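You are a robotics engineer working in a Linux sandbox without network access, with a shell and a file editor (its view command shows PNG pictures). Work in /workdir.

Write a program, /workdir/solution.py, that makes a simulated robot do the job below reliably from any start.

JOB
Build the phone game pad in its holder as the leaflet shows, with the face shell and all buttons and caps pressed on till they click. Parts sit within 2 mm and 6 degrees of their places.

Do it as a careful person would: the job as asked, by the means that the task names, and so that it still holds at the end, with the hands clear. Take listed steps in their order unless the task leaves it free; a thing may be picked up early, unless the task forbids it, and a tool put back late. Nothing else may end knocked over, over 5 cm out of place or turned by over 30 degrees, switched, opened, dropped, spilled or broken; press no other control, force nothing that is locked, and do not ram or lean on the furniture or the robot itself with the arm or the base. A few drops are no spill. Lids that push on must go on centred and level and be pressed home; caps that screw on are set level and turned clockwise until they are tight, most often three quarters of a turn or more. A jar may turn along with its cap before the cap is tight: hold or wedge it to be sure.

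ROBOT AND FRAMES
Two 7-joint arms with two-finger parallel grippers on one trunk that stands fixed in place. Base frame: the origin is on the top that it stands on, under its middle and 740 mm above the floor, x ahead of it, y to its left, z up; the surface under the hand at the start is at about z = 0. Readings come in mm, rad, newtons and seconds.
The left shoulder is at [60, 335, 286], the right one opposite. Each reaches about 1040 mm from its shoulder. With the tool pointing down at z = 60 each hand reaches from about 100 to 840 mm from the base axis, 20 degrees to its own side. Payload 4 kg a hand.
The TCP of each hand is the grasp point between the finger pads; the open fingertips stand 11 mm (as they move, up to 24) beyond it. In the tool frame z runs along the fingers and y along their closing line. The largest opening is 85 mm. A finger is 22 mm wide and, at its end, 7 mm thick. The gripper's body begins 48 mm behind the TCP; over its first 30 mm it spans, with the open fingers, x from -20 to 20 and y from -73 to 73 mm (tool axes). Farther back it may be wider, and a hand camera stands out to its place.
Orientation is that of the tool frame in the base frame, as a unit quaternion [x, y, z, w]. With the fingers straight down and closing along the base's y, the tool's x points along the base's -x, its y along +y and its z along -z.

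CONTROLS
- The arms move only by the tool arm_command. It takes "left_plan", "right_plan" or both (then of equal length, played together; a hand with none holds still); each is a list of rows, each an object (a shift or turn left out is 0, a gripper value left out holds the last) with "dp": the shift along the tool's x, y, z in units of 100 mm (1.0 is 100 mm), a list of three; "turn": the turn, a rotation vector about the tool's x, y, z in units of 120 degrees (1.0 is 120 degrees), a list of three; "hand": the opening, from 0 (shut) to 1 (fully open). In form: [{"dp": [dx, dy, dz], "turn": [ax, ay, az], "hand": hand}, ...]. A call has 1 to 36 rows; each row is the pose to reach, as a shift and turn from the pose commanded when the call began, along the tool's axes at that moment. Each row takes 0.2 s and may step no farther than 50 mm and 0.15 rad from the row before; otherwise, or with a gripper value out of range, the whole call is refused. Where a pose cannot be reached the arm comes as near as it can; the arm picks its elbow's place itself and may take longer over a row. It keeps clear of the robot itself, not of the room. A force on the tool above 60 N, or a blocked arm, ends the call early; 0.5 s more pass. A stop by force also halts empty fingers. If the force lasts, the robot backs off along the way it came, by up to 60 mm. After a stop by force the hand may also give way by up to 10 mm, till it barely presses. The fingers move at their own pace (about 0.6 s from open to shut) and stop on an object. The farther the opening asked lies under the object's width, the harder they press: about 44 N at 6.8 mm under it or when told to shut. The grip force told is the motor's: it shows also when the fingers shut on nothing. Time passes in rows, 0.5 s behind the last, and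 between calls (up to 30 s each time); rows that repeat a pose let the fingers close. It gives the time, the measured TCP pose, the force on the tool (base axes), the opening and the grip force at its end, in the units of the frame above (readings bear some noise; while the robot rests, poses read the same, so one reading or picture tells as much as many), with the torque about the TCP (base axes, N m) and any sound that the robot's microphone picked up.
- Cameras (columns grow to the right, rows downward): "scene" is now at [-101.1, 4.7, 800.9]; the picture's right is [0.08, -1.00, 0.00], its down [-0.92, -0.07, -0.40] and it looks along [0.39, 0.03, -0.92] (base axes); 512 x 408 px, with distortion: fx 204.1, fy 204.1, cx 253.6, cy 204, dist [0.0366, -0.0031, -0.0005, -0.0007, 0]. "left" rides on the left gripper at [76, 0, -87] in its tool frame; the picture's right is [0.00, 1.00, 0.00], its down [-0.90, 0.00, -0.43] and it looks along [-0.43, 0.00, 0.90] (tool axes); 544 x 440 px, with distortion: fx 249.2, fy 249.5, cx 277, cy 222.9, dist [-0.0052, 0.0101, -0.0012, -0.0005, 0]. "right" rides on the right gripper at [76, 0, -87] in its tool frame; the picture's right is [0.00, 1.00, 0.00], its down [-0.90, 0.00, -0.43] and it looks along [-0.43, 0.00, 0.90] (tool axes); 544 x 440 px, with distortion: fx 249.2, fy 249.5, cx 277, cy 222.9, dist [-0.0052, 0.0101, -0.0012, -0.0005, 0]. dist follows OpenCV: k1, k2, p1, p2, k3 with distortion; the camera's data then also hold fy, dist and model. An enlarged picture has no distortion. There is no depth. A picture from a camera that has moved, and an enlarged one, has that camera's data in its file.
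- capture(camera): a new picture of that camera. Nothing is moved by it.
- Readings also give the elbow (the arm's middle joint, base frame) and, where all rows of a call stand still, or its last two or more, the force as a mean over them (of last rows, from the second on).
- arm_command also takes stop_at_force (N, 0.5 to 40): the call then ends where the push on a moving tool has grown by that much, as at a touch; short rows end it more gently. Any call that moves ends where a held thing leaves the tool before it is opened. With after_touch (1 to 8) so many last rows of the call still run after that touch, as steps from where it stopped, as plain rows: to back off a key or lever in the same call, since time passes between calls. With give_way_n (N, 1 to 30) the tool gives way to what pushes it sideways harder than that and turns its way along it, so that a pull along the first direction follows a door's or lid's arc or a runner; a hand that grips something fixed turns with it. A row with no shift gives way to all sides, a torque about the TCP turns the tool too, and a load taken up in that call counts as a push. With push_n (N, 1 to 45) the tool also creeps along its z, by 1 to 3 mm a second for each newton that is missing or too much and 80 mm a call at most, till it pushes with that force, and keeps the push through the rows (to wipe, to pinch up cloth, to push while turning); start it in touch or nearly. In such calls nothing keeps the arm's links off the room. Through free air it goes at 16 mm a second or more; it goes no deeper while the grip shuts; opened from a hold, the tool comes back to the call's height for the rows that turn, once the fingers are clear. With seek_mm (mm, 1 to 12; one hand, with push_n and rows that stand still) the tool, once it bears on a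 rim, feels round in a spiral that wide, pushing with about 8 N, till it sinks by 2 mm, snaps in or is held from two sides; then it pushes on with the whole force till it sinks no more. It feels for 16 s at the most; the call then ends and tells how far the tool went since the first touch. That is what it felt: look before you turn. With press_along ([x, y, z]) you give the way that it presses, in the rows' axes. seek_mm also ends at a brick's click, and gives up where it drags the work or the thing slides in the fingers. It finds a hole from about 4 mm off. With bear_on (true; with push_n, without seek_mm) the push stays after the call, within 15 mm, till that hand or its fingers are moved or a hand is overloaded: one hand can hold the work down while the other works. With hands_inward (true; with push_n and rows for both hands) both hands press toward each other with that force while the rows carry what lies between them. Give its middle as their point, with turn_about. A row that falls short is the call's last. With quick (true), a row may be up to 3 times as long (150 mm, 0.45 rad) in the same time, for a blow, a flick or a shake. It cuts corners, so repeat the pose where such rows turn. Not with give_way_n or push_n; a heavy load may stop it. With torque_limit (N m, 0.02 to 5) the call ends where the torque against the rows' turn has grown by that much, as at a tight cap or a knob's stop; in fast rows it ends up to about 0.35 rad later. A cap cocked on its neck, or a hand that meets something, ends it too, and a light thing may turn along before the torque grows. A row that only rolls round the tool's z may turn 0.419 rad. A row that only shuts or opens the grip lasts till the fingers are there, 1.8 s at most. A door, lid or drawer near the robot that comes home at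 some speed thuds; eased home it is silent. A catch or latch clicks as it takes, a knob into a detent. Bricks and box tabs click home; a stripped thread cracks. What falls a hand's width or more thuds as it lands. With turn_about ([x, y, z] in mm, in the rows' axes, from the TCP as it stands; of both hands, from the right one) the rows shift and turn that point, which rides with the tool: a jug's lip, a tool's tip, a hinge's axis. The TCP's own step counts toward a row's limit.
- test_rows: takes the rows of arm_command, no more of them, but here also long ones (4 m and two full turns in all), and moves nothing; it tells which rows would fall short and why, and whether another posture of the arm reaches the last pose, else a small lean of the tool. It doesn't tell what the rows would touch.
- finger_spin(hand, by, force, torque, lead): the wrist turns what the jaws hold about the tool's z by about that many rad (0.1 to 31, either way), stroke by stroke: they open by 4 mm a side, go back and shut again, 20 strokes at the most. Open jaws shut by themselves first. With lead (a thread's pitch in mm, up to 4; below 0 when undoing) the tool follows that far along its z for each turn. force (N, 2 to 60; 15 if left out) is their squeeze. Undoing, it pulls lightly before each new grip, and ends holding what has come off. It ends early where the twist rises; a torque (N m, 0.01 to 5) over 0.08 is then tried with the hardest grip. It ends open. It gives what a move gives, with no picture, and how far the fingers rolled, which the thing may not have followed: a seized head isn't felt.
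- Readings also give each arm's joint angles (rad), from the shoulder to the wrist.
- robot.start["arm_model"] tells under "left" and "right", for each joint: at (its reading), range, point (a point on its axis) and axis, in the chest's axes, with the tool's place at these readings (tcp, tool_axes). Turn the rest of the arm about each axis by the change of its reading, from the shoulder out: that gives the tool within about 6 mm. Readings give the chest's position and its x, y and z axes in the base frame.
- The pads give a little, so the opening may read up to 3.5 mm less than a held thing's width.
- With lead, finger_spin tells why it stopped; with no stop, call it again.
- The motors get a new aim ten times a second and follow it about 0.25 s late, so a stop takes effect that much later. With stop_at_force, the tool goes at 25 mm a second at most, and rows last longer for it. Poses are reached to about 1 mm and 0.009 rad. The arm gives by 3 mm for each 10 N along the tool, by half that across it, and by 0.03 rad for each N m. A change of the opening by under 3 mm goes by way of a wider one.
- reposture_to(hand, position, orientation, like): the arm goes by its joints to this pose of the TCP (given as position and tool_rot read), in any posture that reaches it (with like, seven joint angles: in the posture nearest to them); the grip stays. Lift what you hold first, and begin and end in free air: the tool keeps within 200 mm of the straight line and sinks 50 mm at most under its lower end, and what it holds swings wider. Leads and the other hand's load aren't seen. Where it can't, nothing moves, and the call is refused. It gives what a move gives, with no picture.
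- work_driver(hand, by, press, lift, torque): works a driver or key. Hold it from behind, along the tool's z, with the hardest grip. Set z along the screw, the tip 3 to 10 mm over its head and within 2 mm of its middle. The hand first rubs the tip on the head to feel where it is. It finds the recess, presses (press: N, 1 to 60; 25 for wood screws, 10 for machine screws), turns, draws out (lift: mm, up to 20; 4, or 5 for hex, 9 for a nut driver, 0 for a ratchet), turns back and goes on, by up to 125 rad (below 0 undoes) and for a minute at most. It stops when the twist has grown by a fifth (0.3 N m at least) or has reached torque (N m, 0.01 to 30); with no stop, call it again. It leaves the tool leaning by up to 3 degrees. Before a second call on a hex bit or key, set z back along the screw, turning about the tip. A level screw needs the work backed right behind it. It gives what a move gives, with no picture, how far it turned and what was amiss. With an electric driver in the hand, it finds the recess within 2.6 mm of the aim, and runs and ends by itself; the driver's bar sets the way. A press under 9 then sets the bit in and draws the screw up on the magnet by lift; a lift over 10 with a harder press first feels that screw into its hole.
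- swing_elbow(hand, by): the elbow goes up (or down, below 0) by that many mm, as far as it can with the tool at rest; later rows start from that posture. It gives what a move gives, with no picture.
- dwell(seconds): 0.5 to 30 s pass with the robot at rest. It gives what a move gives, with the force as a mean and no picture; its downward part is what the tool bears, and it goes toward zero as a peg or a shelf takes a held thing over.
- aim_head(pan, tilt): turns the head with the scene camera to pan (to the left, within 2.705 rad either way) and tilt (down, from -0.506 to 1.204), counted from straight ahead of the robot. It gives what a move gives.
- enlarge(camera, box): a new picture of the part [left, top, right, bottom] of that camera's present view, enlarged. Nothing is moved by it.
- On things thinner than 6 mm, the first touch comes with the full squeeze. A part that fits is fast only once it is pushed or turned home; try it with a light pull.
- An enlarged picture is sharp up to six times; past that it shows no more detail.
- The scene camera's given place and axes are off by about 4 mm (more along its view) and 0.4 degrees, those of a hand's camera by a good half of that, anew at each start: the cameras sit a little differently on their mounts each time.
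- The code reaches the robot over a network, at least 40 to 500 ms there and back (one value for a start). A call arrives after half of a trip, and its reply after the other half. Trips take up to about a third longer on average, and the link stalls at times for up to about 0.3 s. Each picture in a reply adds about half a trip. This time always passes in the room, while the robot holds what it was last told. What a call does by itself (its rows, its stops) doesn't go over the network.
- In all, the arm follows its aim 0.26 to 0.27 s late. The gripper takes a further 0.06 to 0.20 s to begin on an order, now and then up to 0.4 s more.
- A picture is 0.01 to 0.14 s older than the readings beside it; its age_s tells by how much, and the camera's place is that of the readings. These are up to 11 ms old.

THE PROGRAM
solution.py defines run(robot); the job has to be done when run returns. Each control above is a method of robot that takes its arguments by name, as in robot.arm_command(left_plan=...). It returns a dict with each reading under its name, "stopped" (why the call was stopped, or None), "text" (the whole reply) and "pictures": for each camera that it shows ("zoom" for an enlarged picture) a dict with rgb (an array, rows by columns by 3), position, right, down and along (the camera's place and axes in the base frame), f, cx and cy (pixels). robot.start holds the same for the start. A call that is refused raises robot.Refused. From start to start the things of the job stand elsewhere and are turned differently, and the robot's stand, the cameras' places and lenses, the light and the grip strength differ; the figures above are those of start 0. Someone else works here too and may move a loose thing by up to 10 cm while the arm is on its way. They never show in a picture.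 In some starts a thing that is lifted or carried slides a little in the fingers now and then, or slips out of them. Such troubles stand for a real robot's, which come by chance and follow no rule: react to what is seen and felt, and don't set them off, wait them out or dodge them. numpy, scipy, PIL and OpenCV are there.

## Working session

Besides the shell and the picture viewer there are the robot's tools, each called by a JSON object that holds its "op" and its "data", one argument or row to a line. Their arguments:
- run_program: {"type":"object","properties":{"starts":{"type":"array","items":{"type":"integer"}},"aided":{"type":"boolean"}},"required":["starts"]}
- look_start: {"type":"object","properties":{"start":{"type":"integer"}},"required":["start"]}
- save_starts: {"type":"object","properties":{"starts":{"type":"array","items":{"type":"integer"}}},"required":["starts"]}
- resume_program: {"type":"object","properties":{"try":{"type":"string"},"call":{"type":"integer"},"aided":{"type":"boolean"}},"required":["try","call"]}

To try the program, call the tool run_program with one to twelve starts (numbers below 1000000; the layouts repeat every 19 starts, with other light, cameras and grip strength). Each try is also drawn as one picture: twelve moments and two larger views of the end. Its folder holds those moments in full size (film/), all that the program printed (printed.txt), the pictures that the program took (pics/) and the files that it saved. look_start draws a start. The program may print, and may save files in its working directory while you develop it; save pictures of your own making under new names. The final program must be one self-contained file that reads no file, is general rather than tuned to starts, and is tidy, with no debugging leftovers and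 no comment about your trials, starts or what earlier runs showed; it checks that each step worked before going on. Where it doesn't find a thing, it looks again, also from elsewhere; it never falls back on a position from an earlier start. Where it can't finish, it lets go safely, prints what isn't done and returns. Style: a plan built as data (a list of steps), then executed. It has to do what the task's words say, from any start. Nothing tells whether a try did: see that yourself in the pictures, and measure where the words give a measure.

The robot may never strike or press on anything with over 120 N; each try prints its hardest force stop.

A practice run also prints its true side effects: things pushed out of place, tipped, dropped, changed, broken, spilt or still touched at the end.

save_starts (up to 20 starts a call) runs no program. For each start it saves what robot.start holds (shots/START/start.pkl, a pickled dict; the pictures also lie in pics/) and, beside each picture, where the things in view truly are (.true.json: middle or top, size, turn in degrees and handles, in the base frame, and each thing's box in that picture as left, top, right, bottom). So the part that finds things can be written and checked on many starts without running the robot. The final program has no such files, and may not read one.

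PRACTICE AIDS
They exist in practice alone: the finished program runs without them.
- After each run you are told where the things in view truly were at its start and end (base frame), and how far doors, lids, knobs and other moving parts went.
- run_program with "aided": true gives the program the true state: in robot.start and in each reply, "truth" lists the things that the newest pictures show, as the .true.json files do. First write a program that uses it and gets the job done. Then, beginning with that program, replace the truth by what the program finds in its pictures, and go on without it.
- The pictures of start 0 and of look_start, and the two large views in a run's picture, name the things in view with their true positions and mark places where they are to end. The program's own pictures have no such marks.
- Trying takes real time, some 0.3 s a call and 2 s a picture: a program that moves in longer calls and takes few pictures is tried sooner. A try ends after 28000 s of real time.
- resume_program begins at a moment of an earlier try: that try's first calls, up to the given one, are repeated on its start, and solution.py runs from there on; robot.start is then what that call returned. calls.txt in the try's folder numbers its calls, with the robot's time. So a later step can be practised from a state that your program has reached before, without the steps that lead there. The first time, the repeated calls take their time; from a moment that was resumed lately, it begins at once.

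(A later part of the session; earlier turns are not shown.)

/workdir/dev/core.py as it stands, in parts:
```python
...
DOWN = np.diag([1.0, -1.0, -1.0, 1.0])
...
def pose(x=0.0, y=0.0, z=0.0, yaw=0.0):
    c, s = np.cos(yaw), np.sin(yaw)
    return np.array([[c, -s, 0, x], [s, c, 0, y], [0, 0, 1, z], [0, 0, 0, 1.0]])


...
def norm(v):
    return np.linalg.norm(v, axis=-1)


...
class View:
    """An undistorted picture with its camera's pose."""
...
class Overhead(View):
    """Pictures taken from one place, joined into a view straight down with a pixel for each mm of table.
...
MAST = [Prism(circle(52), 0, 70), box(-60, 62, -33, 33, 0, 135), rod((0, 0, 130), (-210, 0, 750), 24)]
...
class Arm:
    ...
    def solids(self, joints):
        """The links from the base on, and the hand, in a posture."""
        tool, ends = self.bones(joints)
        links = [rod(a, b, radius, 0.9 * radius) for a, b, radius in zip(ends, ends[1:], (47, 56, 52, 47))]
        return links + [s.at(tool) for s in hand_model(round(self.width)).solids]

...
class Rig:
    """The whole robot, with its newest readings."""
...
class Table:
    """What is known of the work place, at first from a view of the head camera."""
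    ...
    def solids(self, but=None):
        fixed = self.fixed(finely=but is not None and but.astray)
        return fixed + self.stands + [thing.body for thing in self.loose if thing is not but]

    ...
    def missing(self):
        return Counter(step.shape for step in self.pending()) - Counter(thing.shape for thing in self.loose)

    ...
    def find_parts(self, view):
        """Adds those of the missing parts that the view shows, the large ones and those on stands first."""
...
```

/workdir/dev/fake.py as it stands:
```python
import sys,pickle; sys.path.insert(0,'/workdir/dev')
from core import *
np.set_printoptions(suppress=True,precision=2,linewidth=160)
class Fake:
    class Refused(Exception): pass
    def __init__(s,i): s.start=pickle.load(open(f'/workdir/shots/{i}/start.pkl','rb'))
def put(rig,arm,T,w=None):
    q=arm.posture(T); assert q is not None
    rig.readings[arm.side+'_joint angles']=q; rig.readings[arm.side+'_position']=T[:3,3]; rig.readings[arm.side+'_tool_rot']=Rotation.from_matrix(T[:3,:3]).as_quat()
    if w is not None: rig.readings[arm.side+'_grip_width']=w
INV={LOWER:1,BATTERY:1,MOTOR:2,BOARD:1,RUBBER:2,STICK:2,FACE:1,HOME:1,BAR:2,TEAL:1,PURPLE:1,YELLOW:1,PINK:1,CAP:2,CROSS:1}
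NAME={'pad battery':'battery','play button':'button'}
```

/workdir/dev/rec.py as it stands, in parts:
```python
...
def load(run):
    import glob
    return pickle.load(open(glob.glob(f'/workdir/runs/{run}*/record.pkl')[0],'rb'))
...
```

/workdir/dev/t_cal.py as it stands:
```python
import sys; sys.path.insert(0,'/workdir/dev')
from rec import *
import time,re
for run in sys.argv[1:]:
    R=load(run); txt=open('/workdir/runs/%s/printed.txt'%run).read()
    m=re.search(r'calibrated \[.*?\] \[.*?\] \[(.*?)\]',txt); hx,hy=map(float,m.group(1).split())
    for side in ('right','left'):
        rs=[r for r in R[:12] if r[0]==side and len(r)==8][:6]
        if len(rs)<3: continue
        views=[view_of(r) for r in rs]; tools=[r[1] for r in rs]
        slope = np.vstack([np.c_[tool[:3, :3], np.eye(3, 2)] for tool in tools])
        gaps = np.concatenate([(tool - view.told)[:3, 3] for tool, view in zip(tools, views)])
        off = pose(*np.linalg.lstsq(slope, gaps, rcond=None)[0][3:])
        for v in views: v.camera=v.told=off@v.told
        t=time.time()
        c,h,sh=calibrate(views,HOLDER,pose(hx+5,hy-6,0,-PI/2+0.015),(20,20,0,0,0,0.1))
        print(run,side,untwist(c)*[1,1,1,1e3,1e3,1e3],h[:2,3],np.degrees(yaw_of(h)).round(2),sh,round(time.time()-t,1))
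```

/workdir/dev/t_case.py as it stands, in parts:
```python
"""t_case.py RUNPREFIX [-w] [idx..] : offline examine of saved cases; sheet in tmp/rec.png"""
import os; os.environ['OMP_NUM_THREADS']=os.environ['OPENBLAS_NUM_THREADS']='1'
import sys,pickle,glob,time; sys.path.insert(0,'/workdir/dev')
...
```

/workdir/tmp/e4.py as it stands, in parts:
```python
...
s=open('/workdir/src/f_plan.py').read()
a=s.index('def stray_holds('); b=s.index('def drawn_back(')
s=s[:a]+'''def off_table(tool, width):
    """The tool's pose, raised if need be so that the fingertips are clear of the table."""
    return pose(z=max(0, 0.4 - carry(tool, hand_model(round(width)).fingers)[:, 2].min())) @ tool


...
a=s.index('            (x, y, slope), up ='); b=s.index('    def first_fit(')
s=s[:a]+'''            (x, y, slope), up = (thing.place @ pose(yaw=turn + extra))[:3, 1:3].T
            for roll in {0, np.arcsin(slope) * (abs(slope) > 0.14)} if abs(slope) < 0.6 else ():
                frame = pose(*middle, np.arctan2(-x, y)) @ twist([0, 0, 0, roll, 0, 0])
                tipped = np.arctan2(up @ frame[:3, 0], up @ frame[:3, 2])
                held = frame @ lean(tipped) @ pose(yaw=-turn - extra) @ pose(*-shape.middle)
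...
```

```bash
cd /workdir && ls -la runs/*/record.pkl | cut -c20-120; ls data | head -50 | tr '\n' ' '; cat dev/t_plan.py | head -40
```

```text
agent 33213637 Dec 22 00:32 runs/010_start0/record.pkl
agent 10107343 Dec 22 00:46 runs/012_start3/record.pkl
agent        5 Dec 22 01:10 runs/013_start0/record.pkl
agent 29601725 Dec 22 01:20 runs/014_start0/record.pkl
agent  4331810 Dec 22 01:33 runs/015_start20/record.pkl
agent 16604812 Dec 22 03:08 runs/016_start20/record.pkl
agent 15882871 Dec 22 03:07 runs/016_start21/record.pkl
agent 15160930 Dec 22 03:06 runs/016_start22/record.pkl
agent 15882871 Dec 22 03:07 runs/016_start23/record.pkl
agent 19492576 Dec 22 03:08 runs/016_start24/record.pkl
agent 15160930 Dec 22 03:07 runs/016_start25/record.pkl
cal0.pkl cal1.pkl cases survey0.pkl survey1.pkl survey10.pkl survey11.pkl survey12.pkl survey13.pkl survey14.pkl survey15.pkl survey16.pkl survey17.pkl survey18.pkl survey2.pkl survey3.pkl survey4.pkl survey5.pkl survey6.pkl survey7.pkl survey8.pkl survey9.pkl tint.pkl world0.pkl world1.pkl world10.pkl world11.pkl world12.pkl world13.pkl world14.pkl world15.pkl world16.pkl world17.pkl world18.pkl world2.pkl world3.pkl world4.pkl world5.pkl world6.pkl world7.pkl world8.pkl world9.pkl from fake import *
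import core,time
def world(i):
    d=pickle.load(open(f'data/survey{i}.pkl','rb')); rig=Rig(Fake(i))
    put(rig,rig.arms[0],pose(330,260,430,np.radians(-15))@DOWN); put(rig,rig.arms[1],pose(330,-330,430,0)@DOWN)
    body=MAST+[s for a in rig.arms for s in a.solids(a.joints)]
    sc=dict(d['scene']); K=np.array([[sc['f'],0,sc['cx']],[0,sc['f'],sc['cy']],[0,0,1]]); sc['rgb']=cv2.undistort(sc['rgb'],K,sc['dist'])
    V=[View(sc)]+[View(p) for p in d['tiles']]
    T=Table(Overhead(V,body)); core.DEBUG.clear(); T.find_parts(Overhead(V,body)); n1=len(T.loose)
    for k in (0,4):
        if T.missing(): T.find_parts(Overhead([View(p) for p in d['hand'][k:k+4]],body))
    lf=T.tall[-1].corners
    print(i,'mat',CELL_X[T.mat].max(),CELL_Y[T.mat].min()-T.holder[1,3].round(),CELL_Y[T.mat].max()-T.holder[1,3].round(),'holder',T.holder[:2,3].round(),np.degrees(yaw_of(T.holder)).round(1),'leaf',norm(lf[0]-lf[4]).round(),n1,len(T.loose),[s.name for s in T.missing()])
    errs=[]
    for t in d['truth'].values():
        m=[x for x in T.loose if NAME.get(t['name'],t['name']) in x.shape.name and norm(x.place[:2,3]-t['centre'][:2])<26]
        P=pose(*t['centre'][:2],t['foot_top_z'][0],np.radians(t['yaw']))
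        if not m:
            print('   MISSED',t['name'],t['centre']); sh=[s for s in INV if s.name==NAME.get(t['name'],t['name'])]
            if sh: T.loose.append(Thing(sh[0],P))
            continue
        x=m[0]; e=abs(np.degrees(wrap(yaw_of(x.place)-np.radians(t['yaw']),x.shape.period))) if x.shape.period else 0
        errs.append(x.place[:2,3]-t['centre'][:2]); x.place=P; x.ok=1
        if e>8 and x.shape is not LOWER: print('   yaw',t['name'],round(e))
    off=np.median(errs,0)
    for x in T.loose:
        if not hasattr(x,'ok') and 'button' in x.shape.name: x.place=pose(*-off)@x.place
    T.holder=pose(*-off)@T.holder; T.tall[-1]=T.tall[-1].at(pose(*-off)); T.stands=[]; T.note_stands()
    acc=[x for x in core.DEBUG if x[0]>.38 and not x[3] and x[4]>0]; rej=[x for x in core.DEBUG if not x[3] and (x[0]<=.38 or x[4]<=0)]
    print('   low',[('%.2f'%x[0],x[1]) for x in sorted(acc,key=lambda x:x[0])[:2]],'rej',[('%.2f'%x[0],x[1],x[2].round()) for x in sorted(rej,key=lambda x:-x[0])[:2]])
    return T.mat,T.tall,T.holder,T.stands,[(x.shape.name,x.place) for x in T.loose],T.unseen
if __name__=='__main__':
    for i in map(int,sys.argv[1:] or range(19)): pickle.dump(world(i),open(f'data/world{i}.pkl','wb'))
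```

```bash
cd /workdir && python3 dev/t_cal.py 016_start24 016_start20 | cut -c1-200; cat > dev/t_survey.py <<'EOF'
import os; os.environ['OMP_NUM_THREADS']=os.environ['OPENBLAS_NUM_THREADS']='1'
from fake import *
import core,time
cv2.setNumThreads(1)
def world(i):
    d=pickle.load(open(f'data/survey{i}.pkl','rb')); rig=Rig(Fake(i))
    put(rig,rig.arms[0],pose(330,260,430,np.radians(-15))@DOWN); put(rig,rig.arms[1],pose(330,-330,430,0)@DOWN)
    body=MAST+[s for a in rig.arms for s in a.solids(a.joints)]
    sc=dict(d['scene']); K=np.array([[sc['f'],0,sc['cx']],[0,sc['f'],sc['cy']],[0,0,1]]); sc['rgb']=cv2.undistort(sc['rgb'],K,sc['dist'])
    V=[View(sc)]+[View(p) for p in d['tiles']]
    T=Table(Overhead(V,body)); T.find_parts(Overhead(V,body)); n1=len(T.loose)
    for k in (0,4):
        if T.missing(): T.find_parts(Overhead([View(p) for p in d['hand'][k:k+4]],body))
    missed=[t['name'] for t in d['truth'].values() if 'leaflet' not in t['name'] and not [x for x in T.loose if NAME.get(t['name'],t['name']) in x.shape.name and norm(x.place[:2,3]-t['centre'][:2])<26]]
    return (i,n1,len(T.loose),[s.name for s in T.missing()],missed)
from multiprocessing import Pool
for r in Pool(2).map(world,range(19)): print(*r)
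EOF
python3 dev/t_survey.py 2>&1 | cut -c1-160 | tail -22
```

```text
016_start24 right [ 0.55  1.82 -5.24  0.19  0.77 -1.55] [301.43  37.78] -90.22 [0.76 0.97 0.79 0.95 0.77 0.75] 3.1
016_start24 left [ 1.94 -1.34  2.27 -3.12 -0.56 -0.58] [301.24  37.78] -90.01 [0.78 0.9  0.89 0.97 0.84 0.97] 2.9
016_start20 right [-0.74 -1.58  8.15  1.7  -2.56 -1.05] [251.39  37.86] -89.94 [0.66 0.93 0.79 0.96 0.59 0.76] 3.0
016_start20 left [ 1.68  1.06 -2.37 -3.79  0.59 -1.64] [251.42  37.71] -89.95 [0.89 0.98 0.85 0.99 0.91 0.82] 2.9
0 19 20 [] []
1 19 20 [] []
2 19 20 [] []
3 20 20 [] []
4 17 20 [] []
5 18 20 [] []
6 20 20 [] []
7 18 20 [] []
8 20 20 [] []
9 17 20 [] []
10 20 20 [] []
11 19 20 [] []
12 20 20 [] []
13 20 20 [] []
14 20 20 [] []
15 20 20 [] []
16 17 19 ['rumble motor'] ['rumble motor']
17 20 20 [] []
18 19 20 [] []
```

{"op": "run_program", "data": {
  "starts": [36,44,40,53,73,45,50,58,66,43,51,27],
  "aided": true
}}

```text
start 36: the program ran to its end; ended at 162 s after 78 calls; force stops 0; side effects: none; picture: runs/018_start36/film.png
truly, at the start (base frame, mm): lower shell middle [265.0, 206.0, 9.0], turned 118.0 degrees; pad battery middle [291.0, 475.0, 4.0], turned -122.0 degrees; circuit board middle [463.0, 171.0, 14.0], turned -85.0 degrees; rumble motor middle [372.0, 191.0, 5.0], turned 116.0 degrees; contact rubber middle [410.0, 356.0, 14.0], turned -65.0 degrees; rumble motor middle [533.0, 349.0, 5.0], turned 44.0 degrees; contact rubber middle [437.0, 298.0, 14.0], turned -65.0 degrees; face shell middle [163.0, -149.0, 8.0], turned -3.0 degrees; thumb cap middle [401.0, 142.0, 7.0], turned -75.0 degrees; shoulder bar middle [394.0, -38.0, 6.0], turned -86.0 degrees; thumb cap middle [224.0, -224.0, 7.0], turned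 -171.0 degrees; direction cross middle [402.0, -94.0, 7.0], turned 63.0 degrees; play button middle [497.0, -187.0, 6.0], turned 114.0 degrees; play button middle [436.0, -329.0, 6.0], turned -145.0 degrees; play button middle [371.0, 88.0, 6.0], turned 52.0 degrees; leaflet middle [626.0, 38.0, 133.0], turned -90.0 degrees
truly, at the end (base frame, mm): lower shell middle [281.0, 225.0, 9.0], turned 98.0 degrees; pad battery middle [291.0, 475.0, 4.0], turned -122.0 degrees; circuit board middle [463.0, 171.0, 14.0], turned -85.0 degrees; rumble motor middle [372.0, 191.0, 5.0], turned 116.0 degrees; stick module middle [266.0, 370.0, 8.0], turned 140.0 degrees; contact rubber middle [410.0, 356.0, 14.0], turned -65.0 degrees; rumble motor middle [533.0, 349.0, 5.0], turned 44.0 degrees; stick module middle [176.0, 192.0, 8.0], turned 168.0 degrees; contact rubber middle [437.0, 298.0, 14.0], turned -65.0 degrees; face shell middle [163.0, -149.0, 8.0], turned -3.0 degrees; shoulder bar middle [154.0, -324.0, 6.0], turned 78.0 degrees; thumb cap middle [401.0, 142.0, 7.0], turned -75.0 degrees; shoulder bar middle [394.0, -38.0, 6.0], turned -86.0 degrees; direction cross middle [402.0, -94.0, 7.0], turned 63.0 degrees; home button middle [398.0, -414.0, 6.0], turned 107.0 degrees; play button middle [497.0, -187.0, 6.0], turned 114.0 degrees
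................................................................................................................................................................................................................................................................................................................................................................................................................................................................................................................................................................................................................................................................................................................................................................................................................................................................................................................................................................................................................................................................................................................................................................................................................................................................................................................................................................................................................................................................................................................................................................................................................................................................................................................................................................................................................................................................................................................................................................................................................................................................................................................................................................................................................................................................................................................................................................................................................................................................................................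...................................................................................................

start 44: the program ran to its end; ended at 165 s after 89 calls; force stops 0; side effects: none; picture: runs/018_start44/film.png
truly, at the start (base frame, mm): lower shell middle [237.0, 133.0, 9.0], turned -17.0 degrees; pad battery middle [323.0, 248.0, 4.0], turned 44.0 degrees; circuit board middle [426.0, 130.0, 14.0], turned -53.0 degrees; rumble motor middle [262.0, 291.0, 5.0], turned 144.0 degrees; stick module middle [255.0, 419.0, 8.0], turned -112.0 degrees; contact rubber middle [425.0, 349.0, 14.0], turned -106.0 degrees; rumble motor middle [505.0, 339.0, 5.0], turned -44.0 degrees; stick module middle [205.0, 267.0, 8.0], turned 81.0 degrees; contact rubber middle [408.0, 287.0, 14.0], turned -106.0 degrees; face shell middle [275.0, -265.0, 8.0], turned 31.0 degrees; shoulder bar middle [460.0, -150.0, 6.0], turned 179.0 degrees; thumb cap middle [381.0, -547.0, 7.0], turned 146.0 degrees; thumb cap middle [520.0, -443.0, 7.0], turned 33.0 degrees; direction cross middle [379.0, -464.0, 7.0], turned -8.0 degrees; home button middle [511.0, -291.0, 6.0], turned 161.0 degrees; play button middle [470.0, -344.0, 6.0], turned -123.0 degrees
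truly, at the end (base frame, mm): lower shell middle [239.0, 132.0, 9.0], turned -19.0 degrees; pad battery middle [323.0, 248.0, 4.0], turned 44.0 degrees; circuit board middle [426.0, 130.0, 14.0], turned -53.0 degrees; rumble motor middle [262.0, 291.0, 5.0], turned 144.0 degrees; stick module middle [255.0, 419.0, 8.0], turned -112.0 degrees; contact rubber middle [425.0, 349.0, 14.0], turned -106.0 degrees; rumble motor middle [505.0, 339.0, 5.0], turned -44.0 degrees; stick module middle [205.0, 267.0, 8.0], turned 81.0 degrees; contact rubber middle [408.0, 287.0, 14.0], turned -106.0 degrees; face shell middle [275.0, -265.0, 8.0], turned 31.0 degrees; shoulder bar middle [460.0, -150.0, 6.0], turned 179.0 degrees; thumb cap middle [381.0, -547.0, 7.0], turned 146.0 degrees; shoulder bar middle [197.0, -412.0, 6.0], turned 49.0 degrees; thumb cap middle [520.0, -443.0, 7.0], turned 33.0 degrees; direction cross middle [379.0, -464.0, 7.0], turned -8.0 degrees; home button middle [511.0, -291.0, 6.0], turned 161.0 degrees
.........................................................................................................................................................................................................................................................................................................................................................................................................................................................................................................................................................................................................................................................................................................................................................................................................................................................................................................................................................................................................................................................................................................................................................................................................................................................................................................................................................................................................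..........................................................................................................................................................................................................................................................................................................................................................................................................................................................................................................................................................................................................................................................................................................................................................................................................................................................................................................................................................................................................................................................................................................................................................................................

start 40: the program ran to its end; ended at 166 s after 83 calls; force stops 0; side effects: none; picture: runs/018_start40/film.png
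truly, at the start (base frame, mm): lower shell middle [315.0, 338.0, 9.0], turned 149.0 degrees; pad battery middle [416.0, 203.0, 4.0], turned -6.0 degrees; circuit board middle [447.0, 358.0, 14.0], turned -90.0 degrees; rumble motor middle [272.0, 451.0, 5.0], turned -26.0 degrees; stick module middle [181.0, 179.0, 8.0], turned -162.0 degrees; contact rubber middle [566.0, 500.0, 14.0], turned -106.0 degrees; stick module middle [265.0, 520.0, 8.0], turned -176.0 degrees; contact rubber middle [548.0, 439.0, 14.0], turned -106.0 degrees; face shell middle [133.0, 36.0, 8.0], turned -92.0 degrees; shoulder bar middle [254.0, -378.0, 6.0], turned -61.0 degrees; thumb cap middle [527.0, -219.0, 7.0], turned 146.0 degrees; shoulder bar middle [321.0, -48.0, 6.0], turned 95.0 degrees; thumb cap middle [365.0, -77.0, 7.0], turned 161.0 degrees; direction cross middle [205.0, 98.0, 7.0], turned -20.0 degrees; home button middle [322.0, -9.0, 6.0], turned 30.0 degrees; play button middle [418.0, -318.0, 6.0], turned -139.0 degrees
truly, at the end (base frame, mm): lower shell middle [317.0, 122.0, 26.0], turned -89.0 degrees; pad battery middle [416.0, 203.0, 4.0], turned -6.0 degrees; circuit board middle [447.0, 358.0, 14.0], turned -90.0 degrees; rumble motor middle [272.0, 451.0, 5.0], turned -26.0 degrees; stick module middle [181.0, 179.0, 8.0], turned -162.0 degrees; contact rubber middle [566.0, 500.0, 14.0], turned -106.0 degrees; stick module middle [265.0, 520.0, 8.0], turned -176.0 degrees; contact rubber middle [548.0, 439.0, 14.0], turned -106.0 degrees; face shell middle [133.0, 36.0, 8.0], turned -92.0 degrees; shoulder bar middle [254.0, -378.0, 6.0], turned -61.0 degrees; thumb cap middle [527.0, -219.0, 7.0], turned 146.0 degrees; thumb cap middle [365.0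, -77.0, 7.0], turned 161.0 degrees; direction cross middle [205.0, 98.0, 7.0], turned -20.0 degrees; home button middle [322.0, -9.0, 6.0], turned 30.0 degrees; play button middle [418.0, -318.0, 6.0], turned -139.0 degrees; play button middle [490.0, -262.0, 6.0], turned -141.0 degrees
...............................................................................................................................................................................................................................................................................................................................................................................................................................................................................................................................................................................................................................................................................................................................................................................................................................................................................................................................................................................................................................................................................................................................................................................................................................................................................................................................................................................................................................................................................................................................................................................................................................................................................................................................................................................................................................................................................................................................................................................................................................................................................................................................................................................................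....................................................................................................................................................................................................................................................................................................................................................................................................

start 53: the program ran to its end; ended at 182 s after 92 calls; force stops 0; side effects: none; picture: runs/018_start53/film.png
truly, at the start (base frame, mm): lower shell middle [346.0, 367.0, 9.0], turned 106.0 degrees; pad battery middle [470.0, 17.0, 4.0], turned 170.0 degrees; circuit board middle [414.0, 163.0, 14.0], turned -66.0 degrees; rumble motor middle [162.0, 30.0, 5.0], turned 160.0 degrees; stick module middle [273.0, 277.0, 8.0], turned -102.0 degrees; contact rubber middle [489.0, 355.0, 14.0], turned -93.0 degrees; rumble motor middle [326.0, 199.0, 5.0], turned 9.0 degrees; stick module middle [414.0, -53.0, 8.0], turned -25.0 degrees; contact rubber middle [486.0, 291.0, 14.0], turned -93.0 degrees; face shell middle [165.0, -208.0, 8.0], turned -46.0 degrees; shoulder bar middle [484.0, -402.0, 6.0], turned 16.0 degrees; thumb cap middle [543.0, -357.0, 7.0], turned 93.0 degrees; thumb cap middle [433.0, -336.0, 7.0], turned -65.0 degrees; direction cross middle [375.0, 5.0, 7.0], turned 119.0 degrees; play button middle [256.0, -322.0, 6.0], turned -139.0 degrees; play button middle [339.0, 70.0, 6.0], turned 67.0 degrees
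truly, at the end (base frame, mm): lower shell middle [302.0, -62.0, 21.0], turned -90.0 degrees; pad battery middle [472.0, 18.0, 4.0], turned 166.0 degrees; circuit board middle [414.0, 163.0, 14.0], turned -66.0 degrees; rumble motor middle [162.0, 30.0, 5.0], turned 160.0 degrees; stick module middle [273.0, 277.0, 8.0], turned -102.0 degrees; contact rubber middle [489.0, 355.0, 14.0], turned -93.0 degrees; rumble motor middle [326.0, 199.0, 5.0], turned 9.0 degrees; stick module middle [414.0, -53.0, 8.0], turned -25.0 degrees; contact rubber middle [486.0, 291.0, 14.0], turned -93.0 degrees; face shell middle [165.0, -208.0, 8.0], turned -46.0 degrees; shoulder bar middle [484.0, -402.0, 6.0], turned 16.0 degrees; thumb cap middle [543.0, -357.0, 7.0], turned 93.0 degrees; shoulder bar middle [206.0, -367.0, 6.0], turned -109.0 degrees; thumb cap middle [433.0, -336.0, 7.0], turned -65.0 degrees; direction cross middle [375.0, 5.0, 7.0], turned 119.0 degrees; home button middle [155.0, -341.0, 6.0], turned 61.0 degrees
.............................................................................................................................................................................................................................................................................................................................................................................................................................................................................................................................................................................................................................................................................................................................................................................................................................................................................................................................................................................................................................................................................................................................................................................................................................................................................................................................................................................................................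......................................................................................................................................................................................................................................................................................................................................................................................................................................................................................................................................................................................................................................................................................................................................................................................................................................................................................................................................................................................................................................................................................................................................................................................

start 73: the program ran to its end; ended at 258 s after 102 calls; force stops 0; side effects: none; picture: runs/018_start73/film.png
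truly, at the start (base frame, mm): lower shell middle [395.0, 248.0, 9.0], turned 58.0 degrees; pad battery middle [299.0, 661.0, 4.0], turned 159.0 degrees; circuit board middle [374.0, 436.0, 14.0], turned -78.0 degrees; contact rubber middle [387.0, 633.0, 14.0], turned -85.0 degrees; rumble motor middle [572.0, 451.0, 5.0], turned 32.0 degrees; stick module middle [15.0, 479.0, 8.0], turned 151.0 degrees; contact rubber middle [392.0, 570.0, 14.0], turned -85.0 degrees; face shell middle [26.0, 136.0, 8.0], turned 71.0 degrees; shoulder bar middle [520.0, -78.0, 6.0], turned 98.0 degrees; thumb cap middle [303.0, 5.0, 7.0], turned 5.0 degrees; thumb cap middle [251.0, -267.0, 7.0], turned -173.0 degrees; direction cross middle [232.0, -115.0, 7.0], turned 102.0 degrees; home button middle [334.0, 60.0, 6.0], turned -44.0 degrees; play button middle [320.0, -46.0, 6.0], turned -48.0 degrees; play button middle [233.0, 50.0, 6.0], turned 110.0 degrees; play button middle [437.0, -163.0, 6.0], turned 71.0 degrees
truly, at the end (base frame, mm): lower shell middle [395.0, 248.0, 9.0], turned 58.0 degrees; pad battery middle [299.0, 661.0, 4.0], turned 159.0 degrees; circuit board middle [374.0, 436.0, 14.0], turned -78.0 degrees; rumble motor middle [215.0, 395.0, 5.0], turned 131.0 degrees; stick module middle [273.0, 591.0, 8.0], turned 40.0 degrees; contact rubber middle [387.0, 633.0, 14.0], turned -85.0 degrees; rumble motor middle [572.0, 451.0, 5.0], turned 32.0 degrees; stick module middle [15.0, 479.0, 8.0], turned 151.0 degrees; contact rubber middle [392.0, 570.0, 14.0], turned -85.0 degrees; face shell middle [26.0, 136.0, 8.0], turned 71.0 degrees; shoulder bar middle [520.0, -78.0, 6.0], turned 98.0 degrees; shoulder bar middle [68.0, -63.0, 6.0], turned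 -87.0 degrees; direction cross middle [232.0, -115.0, 7.0], turned 102.0 degrees; home button middle [334.0, 60.0, 6.0], turned -44.0 degrees; play button middle [437.0, -163.0, 6.0], turned 71.0 degrees; board rest middle [374.0, 436.0, 6.0], turned 12.0 degrees
.......................................................................................................................................................................................................................................................................................................................................................................................................................................................................................................................................................................................................................................................................................................................................................................................................................................................................................................................................................................................................................................................................................................................................................................................................................................................................................................................................................................................................................................................................................................................................................................................................................................................................................................................................................................................................................................................................................................................................................................................................................................................................................................................................................................................................................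............................................................................................................................................................................................................................................................................................................................................................................

start 45: the program ran to its end; ended at 218 s after 100 calls; force stops 0; side effects: none; picture: runs/018_start45/film.png
truly, at the start (base frame, mm): lower shell middle [303.0, 306.0, 9.0], turned 110.0 degrees; pad battery middle [474.0, -24.0, 4.0], turned -106.0 degrees; circuit board middle [452.0, 184.0, 14.0], turned -76.0 degrees; contact rubber middle [427.0, 457.0, 14.0], turned -91.0 degrees; rumble motor middle [363.0, 451.0, 5.0], turned -118.0 degrees; contact rubber middle [426.0, 393.0, 14.0], turned -91.0 degrees; face shell middle [393.0, -254.0, 8.0], turned 80.0 degrees; shoulder bar middle [318.0, -134.0, 6.0], turned -147.0 degrees; thumb cap middle [216.0, -232.0, 7.0], turned 45.0 degrees; thumb cap middle [514.0, -130.0, 7.0], turned 174.0 degrees; direction cross middle [414.0, -48.0, 7.0], turned 82.0 degrees; home button middle [213.0, -159.0, 6.0], turned -40.0 degrees; play button middle [243.0, -67.0, 6.0], turned -157.0 degrees; play button middle [573.0, -105.0, 6.0], turned 169.0 degrees; play button middle [394.0, 6.0, 6.0], turned -102.0 degrees; play button middle [447.0, 78.0, 6.0], turned 138.0 degrees
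truly, at the end (base frame, mm): lower shell middle [302.0, 88.0, 21.0], turned -90.0 degrees; pad battery middle [380.0, 33.0, 4.0], turned -105.0 degrees; circuit board middle [452.0, 184.0, 14.0], turned -76.0 degrees; rumble motor middle [228.0, 481.0, 5.0], turned -38.0 degrees; stick module middle [184.0, 421.0, 8.0], turned -143.0 degrees; contact rubber middle [427.0, 457.0, 14.0], turned -91.0 degrees; rumble motor middle [363.0, 451.0, 5.0], turned -118.0 degrees; stick module middle [191.0, 173.0, 8.0], turned 129.0 degrees; contact rubber middle [426.0, 393.0, 14.0], turned -91.0 degrees; face shell middle [393.0, -254.0, 8.0], turned 80.0 degrees; thumb cap middle [216.0, -232.0, 7.0], turned 45.0 degrees; shoulder bar middle [162.0, 58.0, 6.0], turned -52.0 degrees; thumb cap middle [514.0, -130.0, 7.0], turned 174.0 degrees; direction cross middle [414.0, -48.0, 7.0], turned 82.0 degrees; home button middle [213.0, -159.0, 6.0], turned -40.0 degrees; play button middle [243.0, -67.0, 6.0], turned -157.0 degrees
...........................................................................................................................................................................................................................................................................................................................................................................................................................................................................................................................................................................................................................................................................................................................................................................................................................................................................................................................................................................................................................................................................................................................................................................................................................................................................................................................................................................................................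........................................................................................................................................................................................................................................................................................................................................................................................................................................................................................................................................................................................................................................................................................................................................................................................................................................................................................................................................................................................................................................................................................................................................................................................

start 50: the program ran to its end; ended at 350 s after 157 calls; force stops 0; side effects: none; picture: runs/018_start50/film.png
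truly, at the start (base frame, mm): lower shell middle [178.0, 225.0, 9.0], turned -72.0 degrees; pad battery middle [416.0, -77.0, 4.0], turned 153.0 degrees; circuit board middle [367.0, 229.0, 14.0], turned -85.0 degrees; rumble motor middle [375.0, 487.0, 5.0], turned 8.0 degrees; stick module middle [452.0, 121.0, 8.0], turned -8.0 degrees; contact rubber middle [501.0, 407.0, 14.0], turned -91.0 degrees; rumble motor middle [280.0, 498.0, 5.0], turned 149.0 degrees; stick module middle [258.0, 240.0, 8.0], turned -170.0 degrees; contact rubber middle [500.0, 343.0, 14.0], turned -91.0 degrees; face shell middle [120.0, 16.0, 8.0], turned -101.0 degrees; shoulder bar middle [271.0, -272.0, 6.0], turned -74.0 degrees; thumb cap middle [389.0, -284.0, 7.0], turned -48.0 degrees; shoulder bar middle [223.0, -349.0, 6.0], turned 12.0 degrees; thumb cap middle [553.0, -337.0, 7.0], turned 168.0 degrees; direction cross middle [196.0, -65.0, 7.0], turned 52.0 degrees; home button middle [539.0, -300.0, 6.0], turned 135.0 degrees
truly, at the end (base frame, mm): lower shell middle [302.0, 38.0, 21.0], turned -90.0 degrees; pad battery middle [302.0, 38.0, 18.0], turned -90.0 degrees; circuit board middle [367.0, 229.0, 14.0], turned -85.0 degrees; rumble motor middle [320.0, 82.0, 23.0], turned 0.0 degrees; stick module middle [452.0, 121.0, 8.0], turned -8.0 degrees; contact rubber middle [501.0, 407.0, 14.0], turned -91.0 degrees; rumble motor middle [280.0, 498.0, 5.0], turned 149.0 degrees; stick module middle [258.0, 240.0, 8.0], turned -170.0 degrees; contact rubber middle [500.0, 343.0, 14.0], turned -91.0 degrees; face shell middle [120.0, 16.0, 8.0], turned -101.0 degrees; thumb cap middle [389.0, -284.0, 7.0], turned -48.0 degrees; shoulder bar middle [223.0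, -349.0, 6.0], turned 12.0 degrees; thumb cap middle [553.0, -337.0, 7.0], turned 168.0 degrees; direction cross middle [196.0, -65.0, 7.0], turned 52.0 degrees; home button middle [539.0, -300.0, 6.0], turned 135.0 degrees; play button middle [177.0, -364.0, 6.0], turned -91.0 degrees
................................................................................................................................................................................................................................................................................................................................................................................................................................................................................................................................................................................................................................................................................................................................................................................................................................................................................................................................................................................................................................................................................................................................................................................................................................................................................................................................................................................................................................................................................................................................................................................................................................................................................................................................................................................................................................................................................................................................................................................................................................................................................................................................................................................................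...................................................................................................................................................................................................................................................................................................................................................................................................

start 58: the program ran to its end; ended at 297 s after 147 calls; force stops 0; side effects: none; picture: runs/018_start58/film.png
truly, at the start (base frame, mm): lower shell middle [54.0, 165.0, 9.0], turned -69.0 degrees; pad battery middle [421.0, 6.0, 4.0], turned 178.0 degrees; circuit board middle [383.0, 263.0, 14.0], turned -84.0 degrees; contact rubber middle [447.0, 446.0, 14.0], turned -122.0 degrees; stick module middle [266.0, 171.0, 8.0], turned 33.0 degrees; contact rubber middle [413.0, 391.0, 14.0], turned -122.0 degrees; face shell middle [411.0, -335.0, 8.0], turned -152.0 degrees; shoulder bar middle [296.0, -329.0, 6.0], turned -99.0 degrees; thumb cap middle [261.0, -358.0, 7.0], turned -105.0 degrees; thumb cap middle [309.0, -169.0, 7.0], turned -64.0 degrees; direction cross middle [78.0, -127.0, 7.0], turned -34.0 degrees; home button middle [379.0, 95.0, 6.0], turned 149.0 degrees; play button middle [344.0, -179.0, 6.0], turned -23.0 degrees; play button middle [273.0, -275.0, 6.0], turned -1.0 degrees; leaflet middle [576.0, 38.0, 133.0], turned -90.0 degrees; rubber rest middle [431.0, 420.0, 6.0], turned -122.0 degrees
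truly, at the end (base frame, mm): lower shell middle [252.0, 38.0, 21.0], turned -90.0 degrees; pad battery middle [251.0, 38.0, 18.0], turned -90.0 degrees; circuit board middle [383.0, 263.0, 14.0], turned -84.0 degrees; rumble motor middle [246.0, 356.0, 5.0], turned 60.0 degrees; stick module middle [178.0, 216.0, 8.0], turned -105.0 degrees; contact rubber middle [447.0, 446.0, 14.0], turned -122.0 degrees; rumble motor middle [173.0, 323.0, 5.0], turned 6.0 degrees; stick module middle [266.0, 171.0, 8.0], turned 33.0 degrees; contact rubber middle [413.0, 391.0, 14.0], turned -122.0 degrees; face shell middle [411.0, -335.0, 8.0], turned -152.0 degrees; shoulder bar middle [296.0, -329.0, 6.0], turned -99.0 degrees; thumb cap middle [261.0, -358.0, 7.0], turned -105.0 degrees; thumb cap middle [309.0, -169.0, 7.0], turned -64.0 degrees; direction cross middle [78.0, -127.0, 7.0], turned -34.0 degrees; home button middle [379.0, 95.0, 6.0], turned 149.0 degrees; play button middle [189.0, -189.0, 6.0], turned -180.0 degrees
........................................................................................................................................................................................................................................................................................................................................................................................................................................................................................................................................................................................................................................................................................................................................................................................................................................................................................................................................................................................................................................................................................................................................................................................................................................................................................................................................................................................................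...........................................................................................................................................................................................................................................................................................................................................................................................................................................................................................................................................................................................................................................................................................................................................................................................................................................................................................................................................................................................................................................................................................................................................................................................

start 66: the program ran to its end; ended at 230 s after 128 calls; force stops 0; side effects: none; picture: runs/018_start66/film.png
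truly, at the start (base frame, mm): lower shell middle [113.0, -177.0, 9.0], turned 39.0 degrees; pad battery middle [289.0, 8.0, 4.0], turned 101.0 degrees; circuit board middle [402.0, -51.0, 14.0], turned -80.0 degrees; rumble motor middle [509.0, 305.0, 5.0], turned 165.0 degrees; stick module middle [122.0, 84.0, 8.0], turned 36.0 degrees; contact rubber middle [530.0, 231.0, 14.0], turned -107.0 degrees; rumble motor middle [271.0, 59.0, 5.0], turned -4.0 degrees; stick module middle [432.0, 239.0, 8.0], turned -162.0 degrees; contact rubber middle [511.0, 170.0, 14.0], turned -107.0 degrees; face shell middle [338.0, -326.0, 8.0], turned 3.0 degrees; thumb cap middle [289.0, -567.0, 7.0], turned 66.0 degrees; shoulder bar middle [634.0, -435.0, 6.0], turned -66.0 degrees; thumb cap middle [547.0, -416.0, 7.0], turned -57.0 degrees; direction cross middle [303.0, -401.0, 7.0], turned 62.0 degrees; play button middle [402.0, -166.0, 6.0], turned 11.0 degrees; leaflet middle [619.0, -150.0, 133.0], turned -94.0 degrees
truly, at the end (base frame, mm): lower shell middle [302.0, -162.0, 21.0], turned -90.0 degrees; pad battery middle [303.0, -163.0, 18.0], turned -90.0 degrees; circuit board middle [402.0, -51.0, 14.0], turned -80.0 degrees; rumble motor middle [509.0, 305.0, 5.0], turned 165.0 degrees; stick module middle [122.0, 84.0, 8.0], turned 36.0 degrees; contact rubber middle [530.0, 231.0, 14.0], turned -107.0 degrees; rumble motor middle [316.0, -125.0, 22.0], turned -35.0 degrees; stick module middle [432.0, 239.0, 8.0], turned -162.0 degrees; contact rubber middle [511.0, 170.0, 14.0], turned -107.0 degrees; face shell middle [338.0, -326.0, 8.0], turned 3.0 degrees; shoulder bar middle [224.0, -263.0, 6.0], turned -15.0 degrees; thumb cap middle [289.0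, -567.0, 7.0], turned 66.0 degrees; shoulder bar middle [634.0, -435.0, 6.0], turned -66.0 degrees; thumb cap middle [547.0, -416.0, 7.0], turned -57.0 degrees; direction cross middle [303.0, -401.0, 7.0], turned 62.0 degrees; play button middle [402.0, -166.0, 6.0], turned 11.0 degrees
...............................................................................................................................................................................................................................................................................................................................................................................................................................................................................................................................................................................................................................................................................................................................................................................................................................................................................................................................................................................................................................................................................................................................................................................................................................................................................................................................................................................................................................................................................................................................................................................................................................................................................................................................................................................................................................................................................................................................................................................................................................................................................................................................................................................................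....................................................................................................................................................................................................................................................................................................................................................................................................

start 43: the program ran to its end; ended at 386 s after 191 calls; force stops 0; side effects: none; picture: runs/018_start43/film.png
truly, at the start (base frame, mm): lower shell middle [171.0, 93.0, 9.0], turned 59.0 degrees; pad battery middle [202.0, 393.0, 4.0], turned -176.0 degrees; circuit board middle [444.0, 211.0, 14.0], turned -83.0 degrees; rumble motor middle [420.0, 547.0, 5.0], turned -1.0 degrees; stick module middle [399.0, -71.0, 8.0], turned -9.0 degrees; contact rubber middle [583.0, 361.0, 14.0], turned -115.0 degrees; rumble motor middle [410.0, 359.0, 5.0], turned 0.0 degrees; stick module middle [314.0, 248.0, 8.0], turned 48.0 degrees; contact rubber middle [557.0, 303.0, 14.0], turned -115.0 degrees; face shell middle [243.0, -130.0, 8.0], turned -3.0 degrees; thumb cap middle [459.0, -17.0, 7.0], turned 115.0 degrees; thumb cap middle [344.0, -119.0, 7.0], turned -15.0 degrees; direction cross middle [444.0, -275.0, 7.0], turned 108.0 degrees; home button middle [430.0, -189.0, 6.0], turned -86.0 degrees; play button middle [298.0, -258.0, 6.0], turned -137.0 degrees; play button middle [413.0, -320.0, 6.0], turned 86.0 degrees
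truly, at the end (base frame, mm): lower shell middle [302.0, 39.0, 21.0], turned -90.0 degrees; pad battery middle [302.0, 39.0, 18.0], turned -90.0 degrees; circuit board middle [444.0, 211.0, 14.0], turned -83.0 degrees; rumble motor middle [386.0, 352.0, 6.0], turned -73.0 degrees; stick module middle [399.0, -71.0, 8.0], turned -9.0 degrees; contact rubber middle [583.0, 361.0, 14.0], turned -115.0 degrees; rumble motor middle [303.0, 83.0, 19.0], turned -90.0 degrees; stick module middle [314.0, 248.0, 8.0], turned 48.0 degrees; contact rubber middle [557.0, 303.0, 14.0], turned -115.0 degrees; face shell middle [243.0, -130.0, 8.0], turned -3.0 degrees; shoulder bar middle [102.0, -394.0, 6.0], turned 67.0 degrees; thumb cap middle [459.0, -17.0, 7.0], turned 115.0 degrees; thumb cap middle [344.0, -119.0, 7.0], turned -15.0 degrees; direction cross middle [444.0, -275.0, 7.0], turned 108.0 degrees; home button middle [430.0, -189.0, 6.0], turned -86.0 degrees; play button middle [298.0, -258.0, 6.0], turned -137.0 degrees
.........................................................................................................................................................................................................................................................................................................................................................................................................................................................................................................................................................................................................................................................................................................................................................................................................................................................................................................................................................................................................................................................................................................................................................................................................................................................................................................................................................................................................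..........................................................................................................................................................................................................................................................................................................................................................................................................................................................................................................................................................................................................................................................................................................................................................................................................................................................................................................................................................................................................................................................................................................................................................................................

start 51: the program ran to its end; ended at 402 s after 209 calls; force stops 0; side effects: none; picture: runs/018_start51/film.png
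truly, at the start (base frame, mm): lower shell middle [303.0, 517.0, 9.0], turned 12.0 degrees; pad battery middle [146.0, 330.0, 4.0], turned 2.0 degrees; circuit board middle [423.0, 205.0, 14.0], turned -60.0 degrees; rumble motor middle [303.0, 334.0, 5.0], turned -23.0 degrees; stick module middle [354.0, 447.0, 8.0], turned -156.0 degrees; contact rubber middle [487.0, 377.0, 14.0], turned -120.0 degrees; rumble motor middle [621.0, 350.0, 5.0], turned -170.0 degrees; stick module middle [403.0, 339.0, 8.0], turned -170.0 degrees; contact rubber middle [455.0, 322.0, 14.0], turned -120.0 degrees; face shell middle [156.0, -26.0, 8.0], turned -48.0 degrees; shoulder bar middle [481.0, -254.0, 6.0], turned 171.0 degrees; thumb cap middle [289.0, -117.0, 7.0], turned 79.0 degrees; shoulder bar middle [140.0, -242.0, 6.0], turned 52.0 degrees; thumb cap middle [128.0, -286.0, 7.0], turned 97.0 degrees; direction cross middle [401.0, 62.0, 7.0], turned 72.0 degrees; home button middle [348.0, -98.0, 6.0], turned 140.0 degrees
truly, at the end (base frame, mm): lower shell middle [302.0, 38.0, 21.0], turned -90.0 degrees; pad battery middle [302.0, 38.0, 18.0], turned -90.0 degrees; circuit board middle [423.0, 205.0, 14.0], turned -60.0 degrees; rumble motor middle [303.0, 82.0, 19.0], turned -90.0 degrees; stick module middle [354.0, 447.0, 8.0], turned -156.0 degrees; contact rubber middle [487.0, 377.0, 14.0], turned -120.0 degrees; rumble motor middle [304.0, -22.0, 19.0], turned -89.0 degrees; stick module middle [403.0, 339.0, 8.0], turned -170.0 degrees; contact rubber middle [455.0, 322.0, 14.0], turned -120.0 degrees; face shell middle [156.0, -26.0, 8.0], turned -48.0 degrees; thumb cap middle [289.0, -117.0, 7.0], turned 79.0 degrees; shoulder bar middle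 [140.0, -242.0, 6.0], turned 52.0 degrees; thumb cap middle [128.0, -286.0, 7.0], turned 97.0 degrees; direction cross middle [401.0, 62.0, 7.0], turned 72.0 degrees; home button middle [348.0, -98.0, 6.0], turned 140.0 degrees; play button middle [485.0, -87.0, 6.0], turned 139.0 degrees
.............................................................................................................................................................................................................................................................................................................................................................................................................................................................................................................................................................................................................................................................................................................................................................................................................................................................................................................................................................................................................................................................................................................................................................................................................................................................................................................................................................................................................................................................................................................................................................................................................................................................................................................................................................................................................................................................................................................................................................................................................................................................................................................................................................................................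......................................................................................................................................................................................................................................................................................................................................................................................................

start 27: the program ran to its end; ended at 206 s after 98 calls; force stops 0; side effects: none; picture: runs/018_start27/film.png
truly, at the start (base frame, mm): lower shell middle [126.0, 133.0, 9.0], turned 65.0 degrees; pad battery middle [258.0, 305.0, 4.0], turned -97.0 degrees; circuit board middle [405.0, 325.0, 14.0], turned -75.0 degrees; rumble motor middle [356.0, 162.0, 5.0], turned 67.0 degrees; stick module middle [247.0, 232.0, 8.0], turned -31.0 degrees; contact rubber middle [528.0, 451.0, 14.0], turned -96.0 degrees; rumble motor middle [330.0, 488.0, 5.0], turned -42.0 degrees; stick module middle [214.0, 403.0, 8.0], turned -172.0 degrees; contact rubber middle [521.0, 387.0, 14.0], turned -96.0 degrees; face shell middle [195.0, -102.0, 8.0], turned 141.0 degrees; shoulder bar middle [278.0, -272.0, 6.0], turned 173.0 degrees; thumb cap middle [401.0, -20.0, 7.0], turned -32.0 degrees; direction cross middle [313.0, -66.0, 7.0], turned 19.0 degrees; home button middle [344.0, 8.0, 6.0], turned -154.0 degrees; play button middle [378.0, -368.0, 6.0], turned -26.0 degrees; play button middle [362.0, 125.0, 6.0], turned -134.0 degrees
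truly, at the end (base frame, mm): lower shell middle [173.0, 113.0, 15.0], turned -90.0 degrees; pad battery middle [258.0, 305.0, 4.0], turned -97.0 degrees; circuit board middle [405.0, 325.0, 14.0], turned -75.0 degrees; rumble motor middle [356.0, 162.0, 5.0], turned 67.0 degrees; stick module middle [247.0, 232.0, 8.0], turned -31.0 degrees; contact rubber middle [528.0, 451.0, 14.0], turned -96.0 degrees; rumble motor middle [330.0, 488.0, 5.0], turned -42.0 degrees; stick module middle [214.0, 403.0, 8.0], turned -172.0 degrees; contact rubber middle [521.0, 387.0, 14.0], turned -96.0 degrees; face shell middle [195.0, -102.0, 8.0], turned 141.0 degrees; shoulder bar middle [278.0, -272.0, 6.0], turned 173.0 degrees; thumb cap middle [401.0, -20.0, 7.0], turned -32.0 degrees; shoulder bar middle [143.0, -234.0, 6.0], turned 30.0 degrees; thumb cap middle [181.0, -213.0, 7.0], turned -11.0 degrees; direction cross middle [313.0, -66.0, 7.0], turned 19.0 degrees; home button middle [344.0, 8.0, 6.0], turned -154.0 degrees
...........................................................................................................................................................................................................................................................................................................................................................................................................................................................................................................................................................................................................................................................................................................................................................................................................................................................................................................................................................................................................................................................................................................................................................................................................................................................................................................................................................................................................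........................................................................................................................................................................................................................................................................................................................................................................................................................................................................................................................................................................................................................................................................................................................................................................................................................................................................................................................................................................................................................................................................................................................................................................................
```

```bash
cd /workdir; grep -v '^\.\.\.\.' runs/018_start36/printed.txt | tail -14 | cut -c1-200; for r in runs/018*; do grep -v '^\.\.\.\.' $r/printed.txt | tail -2 | head -1 | cut -c1-150; done | sort | uniq -c; grep -h -E 'DROP|SLIP|candidate' runs/018*/printed.txt | cut -c1-150
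```

```text
    self.track(thing.shape, grip.arm.tool[:3, 3])
    ~~~~~~~~~~^^^^^^^^^^^^^^^^^^^^^^^^^^^^^^^^^^^
  File "solution.py", line 1768, in track
    thing = self.examine(shape, lead, reach)
  File "solution.py", line 1745, in examine
    leads = [carry(place, shape.middle) for place, rating in self.candidates(shape, point, reach)
                                                             ~~~~~~~~~~~~~~~^^^^^^^^^^^^^^^^^^^^^
  File "solution.py", line 2150, in with_truth
    found = candidates(self, shape, point, reach)
  File "solution.py", line 1735, in candidates
    points = [*gather(views, shape, point, reach, self.table.fixed(finely=True))] + [point] * shape.large
                                                                                    ~~~~~~~~^~~~~~~~~~~~~
TypeError: can't multiply sequence by non-int of type 'numpy.bool'

     12 TypeError: can't multiply sequence by non-int of type 'numpy.bool'
  SLIP at [246.8  90.3  73.3] 176.30
    leads = [carry(place, shape.middle) for place, rating in self.candidates(shape, point, reach)
    found = candidates(self, shape, point, reach)
  File "solution.py", line 1735, in candidates
=== DROP 0 lower shell lift 130.0
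  SLIP at [264.5 206.1  87.1] 131.40
    leads = [carry(place, shape.middle) for place, rating in self.candidates(shape, point, reach)
    found = candidates(self, shape, point, reach)
  File "solution.py", line 1735, in candidates
=== DROP 0 lower shell seat 133.6
  SLIP at [315.1 124.8  73.9] 134.60
    leads = [carry(place, shape.middle) for place, rating in self.candidates(shape, point, reach)
    found = candidates(self, shape, point, reach)
  File "solution.py", line 1735, in candidates
=== DROP 3 rumble motor mid 354.4
  SLIP at [380.7 368.8  89.8] 355.70
    leads = [carry(place, shape.middle) for place, rating in self.candidates(shape, point, reach)
    found = candidates(self, shape, point, reach)
  File "solution.py", line 1735, in candidates
=== DROP 0 lower shell lift 134.5
  SLIP at [236.8 131.8  85.5] 135.80
    leads = [carry(place, shape.middle) for place, rating in self.candidates(shape, point, reach)
    found = candidates(self, shape, point, reach)
  File "solution.py", line 1735, in candidates
=== DROP 1 battery mid 194.8
  SLIP at [376.9  38.6  86.5] 196.00
    leads = [carry(place, shape.middle) for place, rating in self.candidates(shape, point, reach)
    found = candidates(self, shape, point, reach)
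  File "solution.py", line 1735, in candidates
=== DROP 2 rumble motor seat 311.6
  SLIP at [304.   96.5  81.9] 313.10
    leads = [carry(place, shape.middle) for place, rating in self.candidates(shape, point, reach)
    found = candidates(self, shape, point, reach)
  File "solution.py", line 1735, in candidates
=== DROP 3 rumble motor seat 365.9
  SLIP at [293.6 -14.8  82.1] 367.10
    leads = [carry(place, shape.middle) for place, rating in self.candidates(shape, point, reach)
    found = candidates(self, shape, point, reach)
  File "solution.py", line 1735, in candidates
=== DROP 1 battery lift* 159.2
  SLIP at [471.5  17.   91. ] 160.40
    leads = [carry(place, shape.middle) for place, rating in self.candidates(shape, point, reach)
    found = candidates(self, shape, point, reach)
  File "solution.py", line 1735, in candidates
=== DROP 2 rumble motor lift* 260.3
  SLIP at [245.8 356.   92.4] 261.80
    leads = [carry(place, shape.middle) for place, rating in self.candidates(shape, point, reach)
    found = candidates(self, shape, point, reach)
  File "solution.py", line 1735, in candidates
=== DROP 2 rumble motor seat 210.8
  SLIP at [ 290.3 -114.8   82.9] 211.70
    leads = [carry(place, shape.middle) for place, rating in self.candidates(shape, point, reach)
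    found = candidates(self, shape, point, reach)
  File "solution.py", line 1735, in candidates
  SLIP at [395.  247.3  86.3] 220.80
    leads = [carry(place, shape.middle) for place, rating in self.candidates(shape, point, reach)
    found = candidates(self, shape, point, reach)
  File "solution.py", line 1735, in candidates
```

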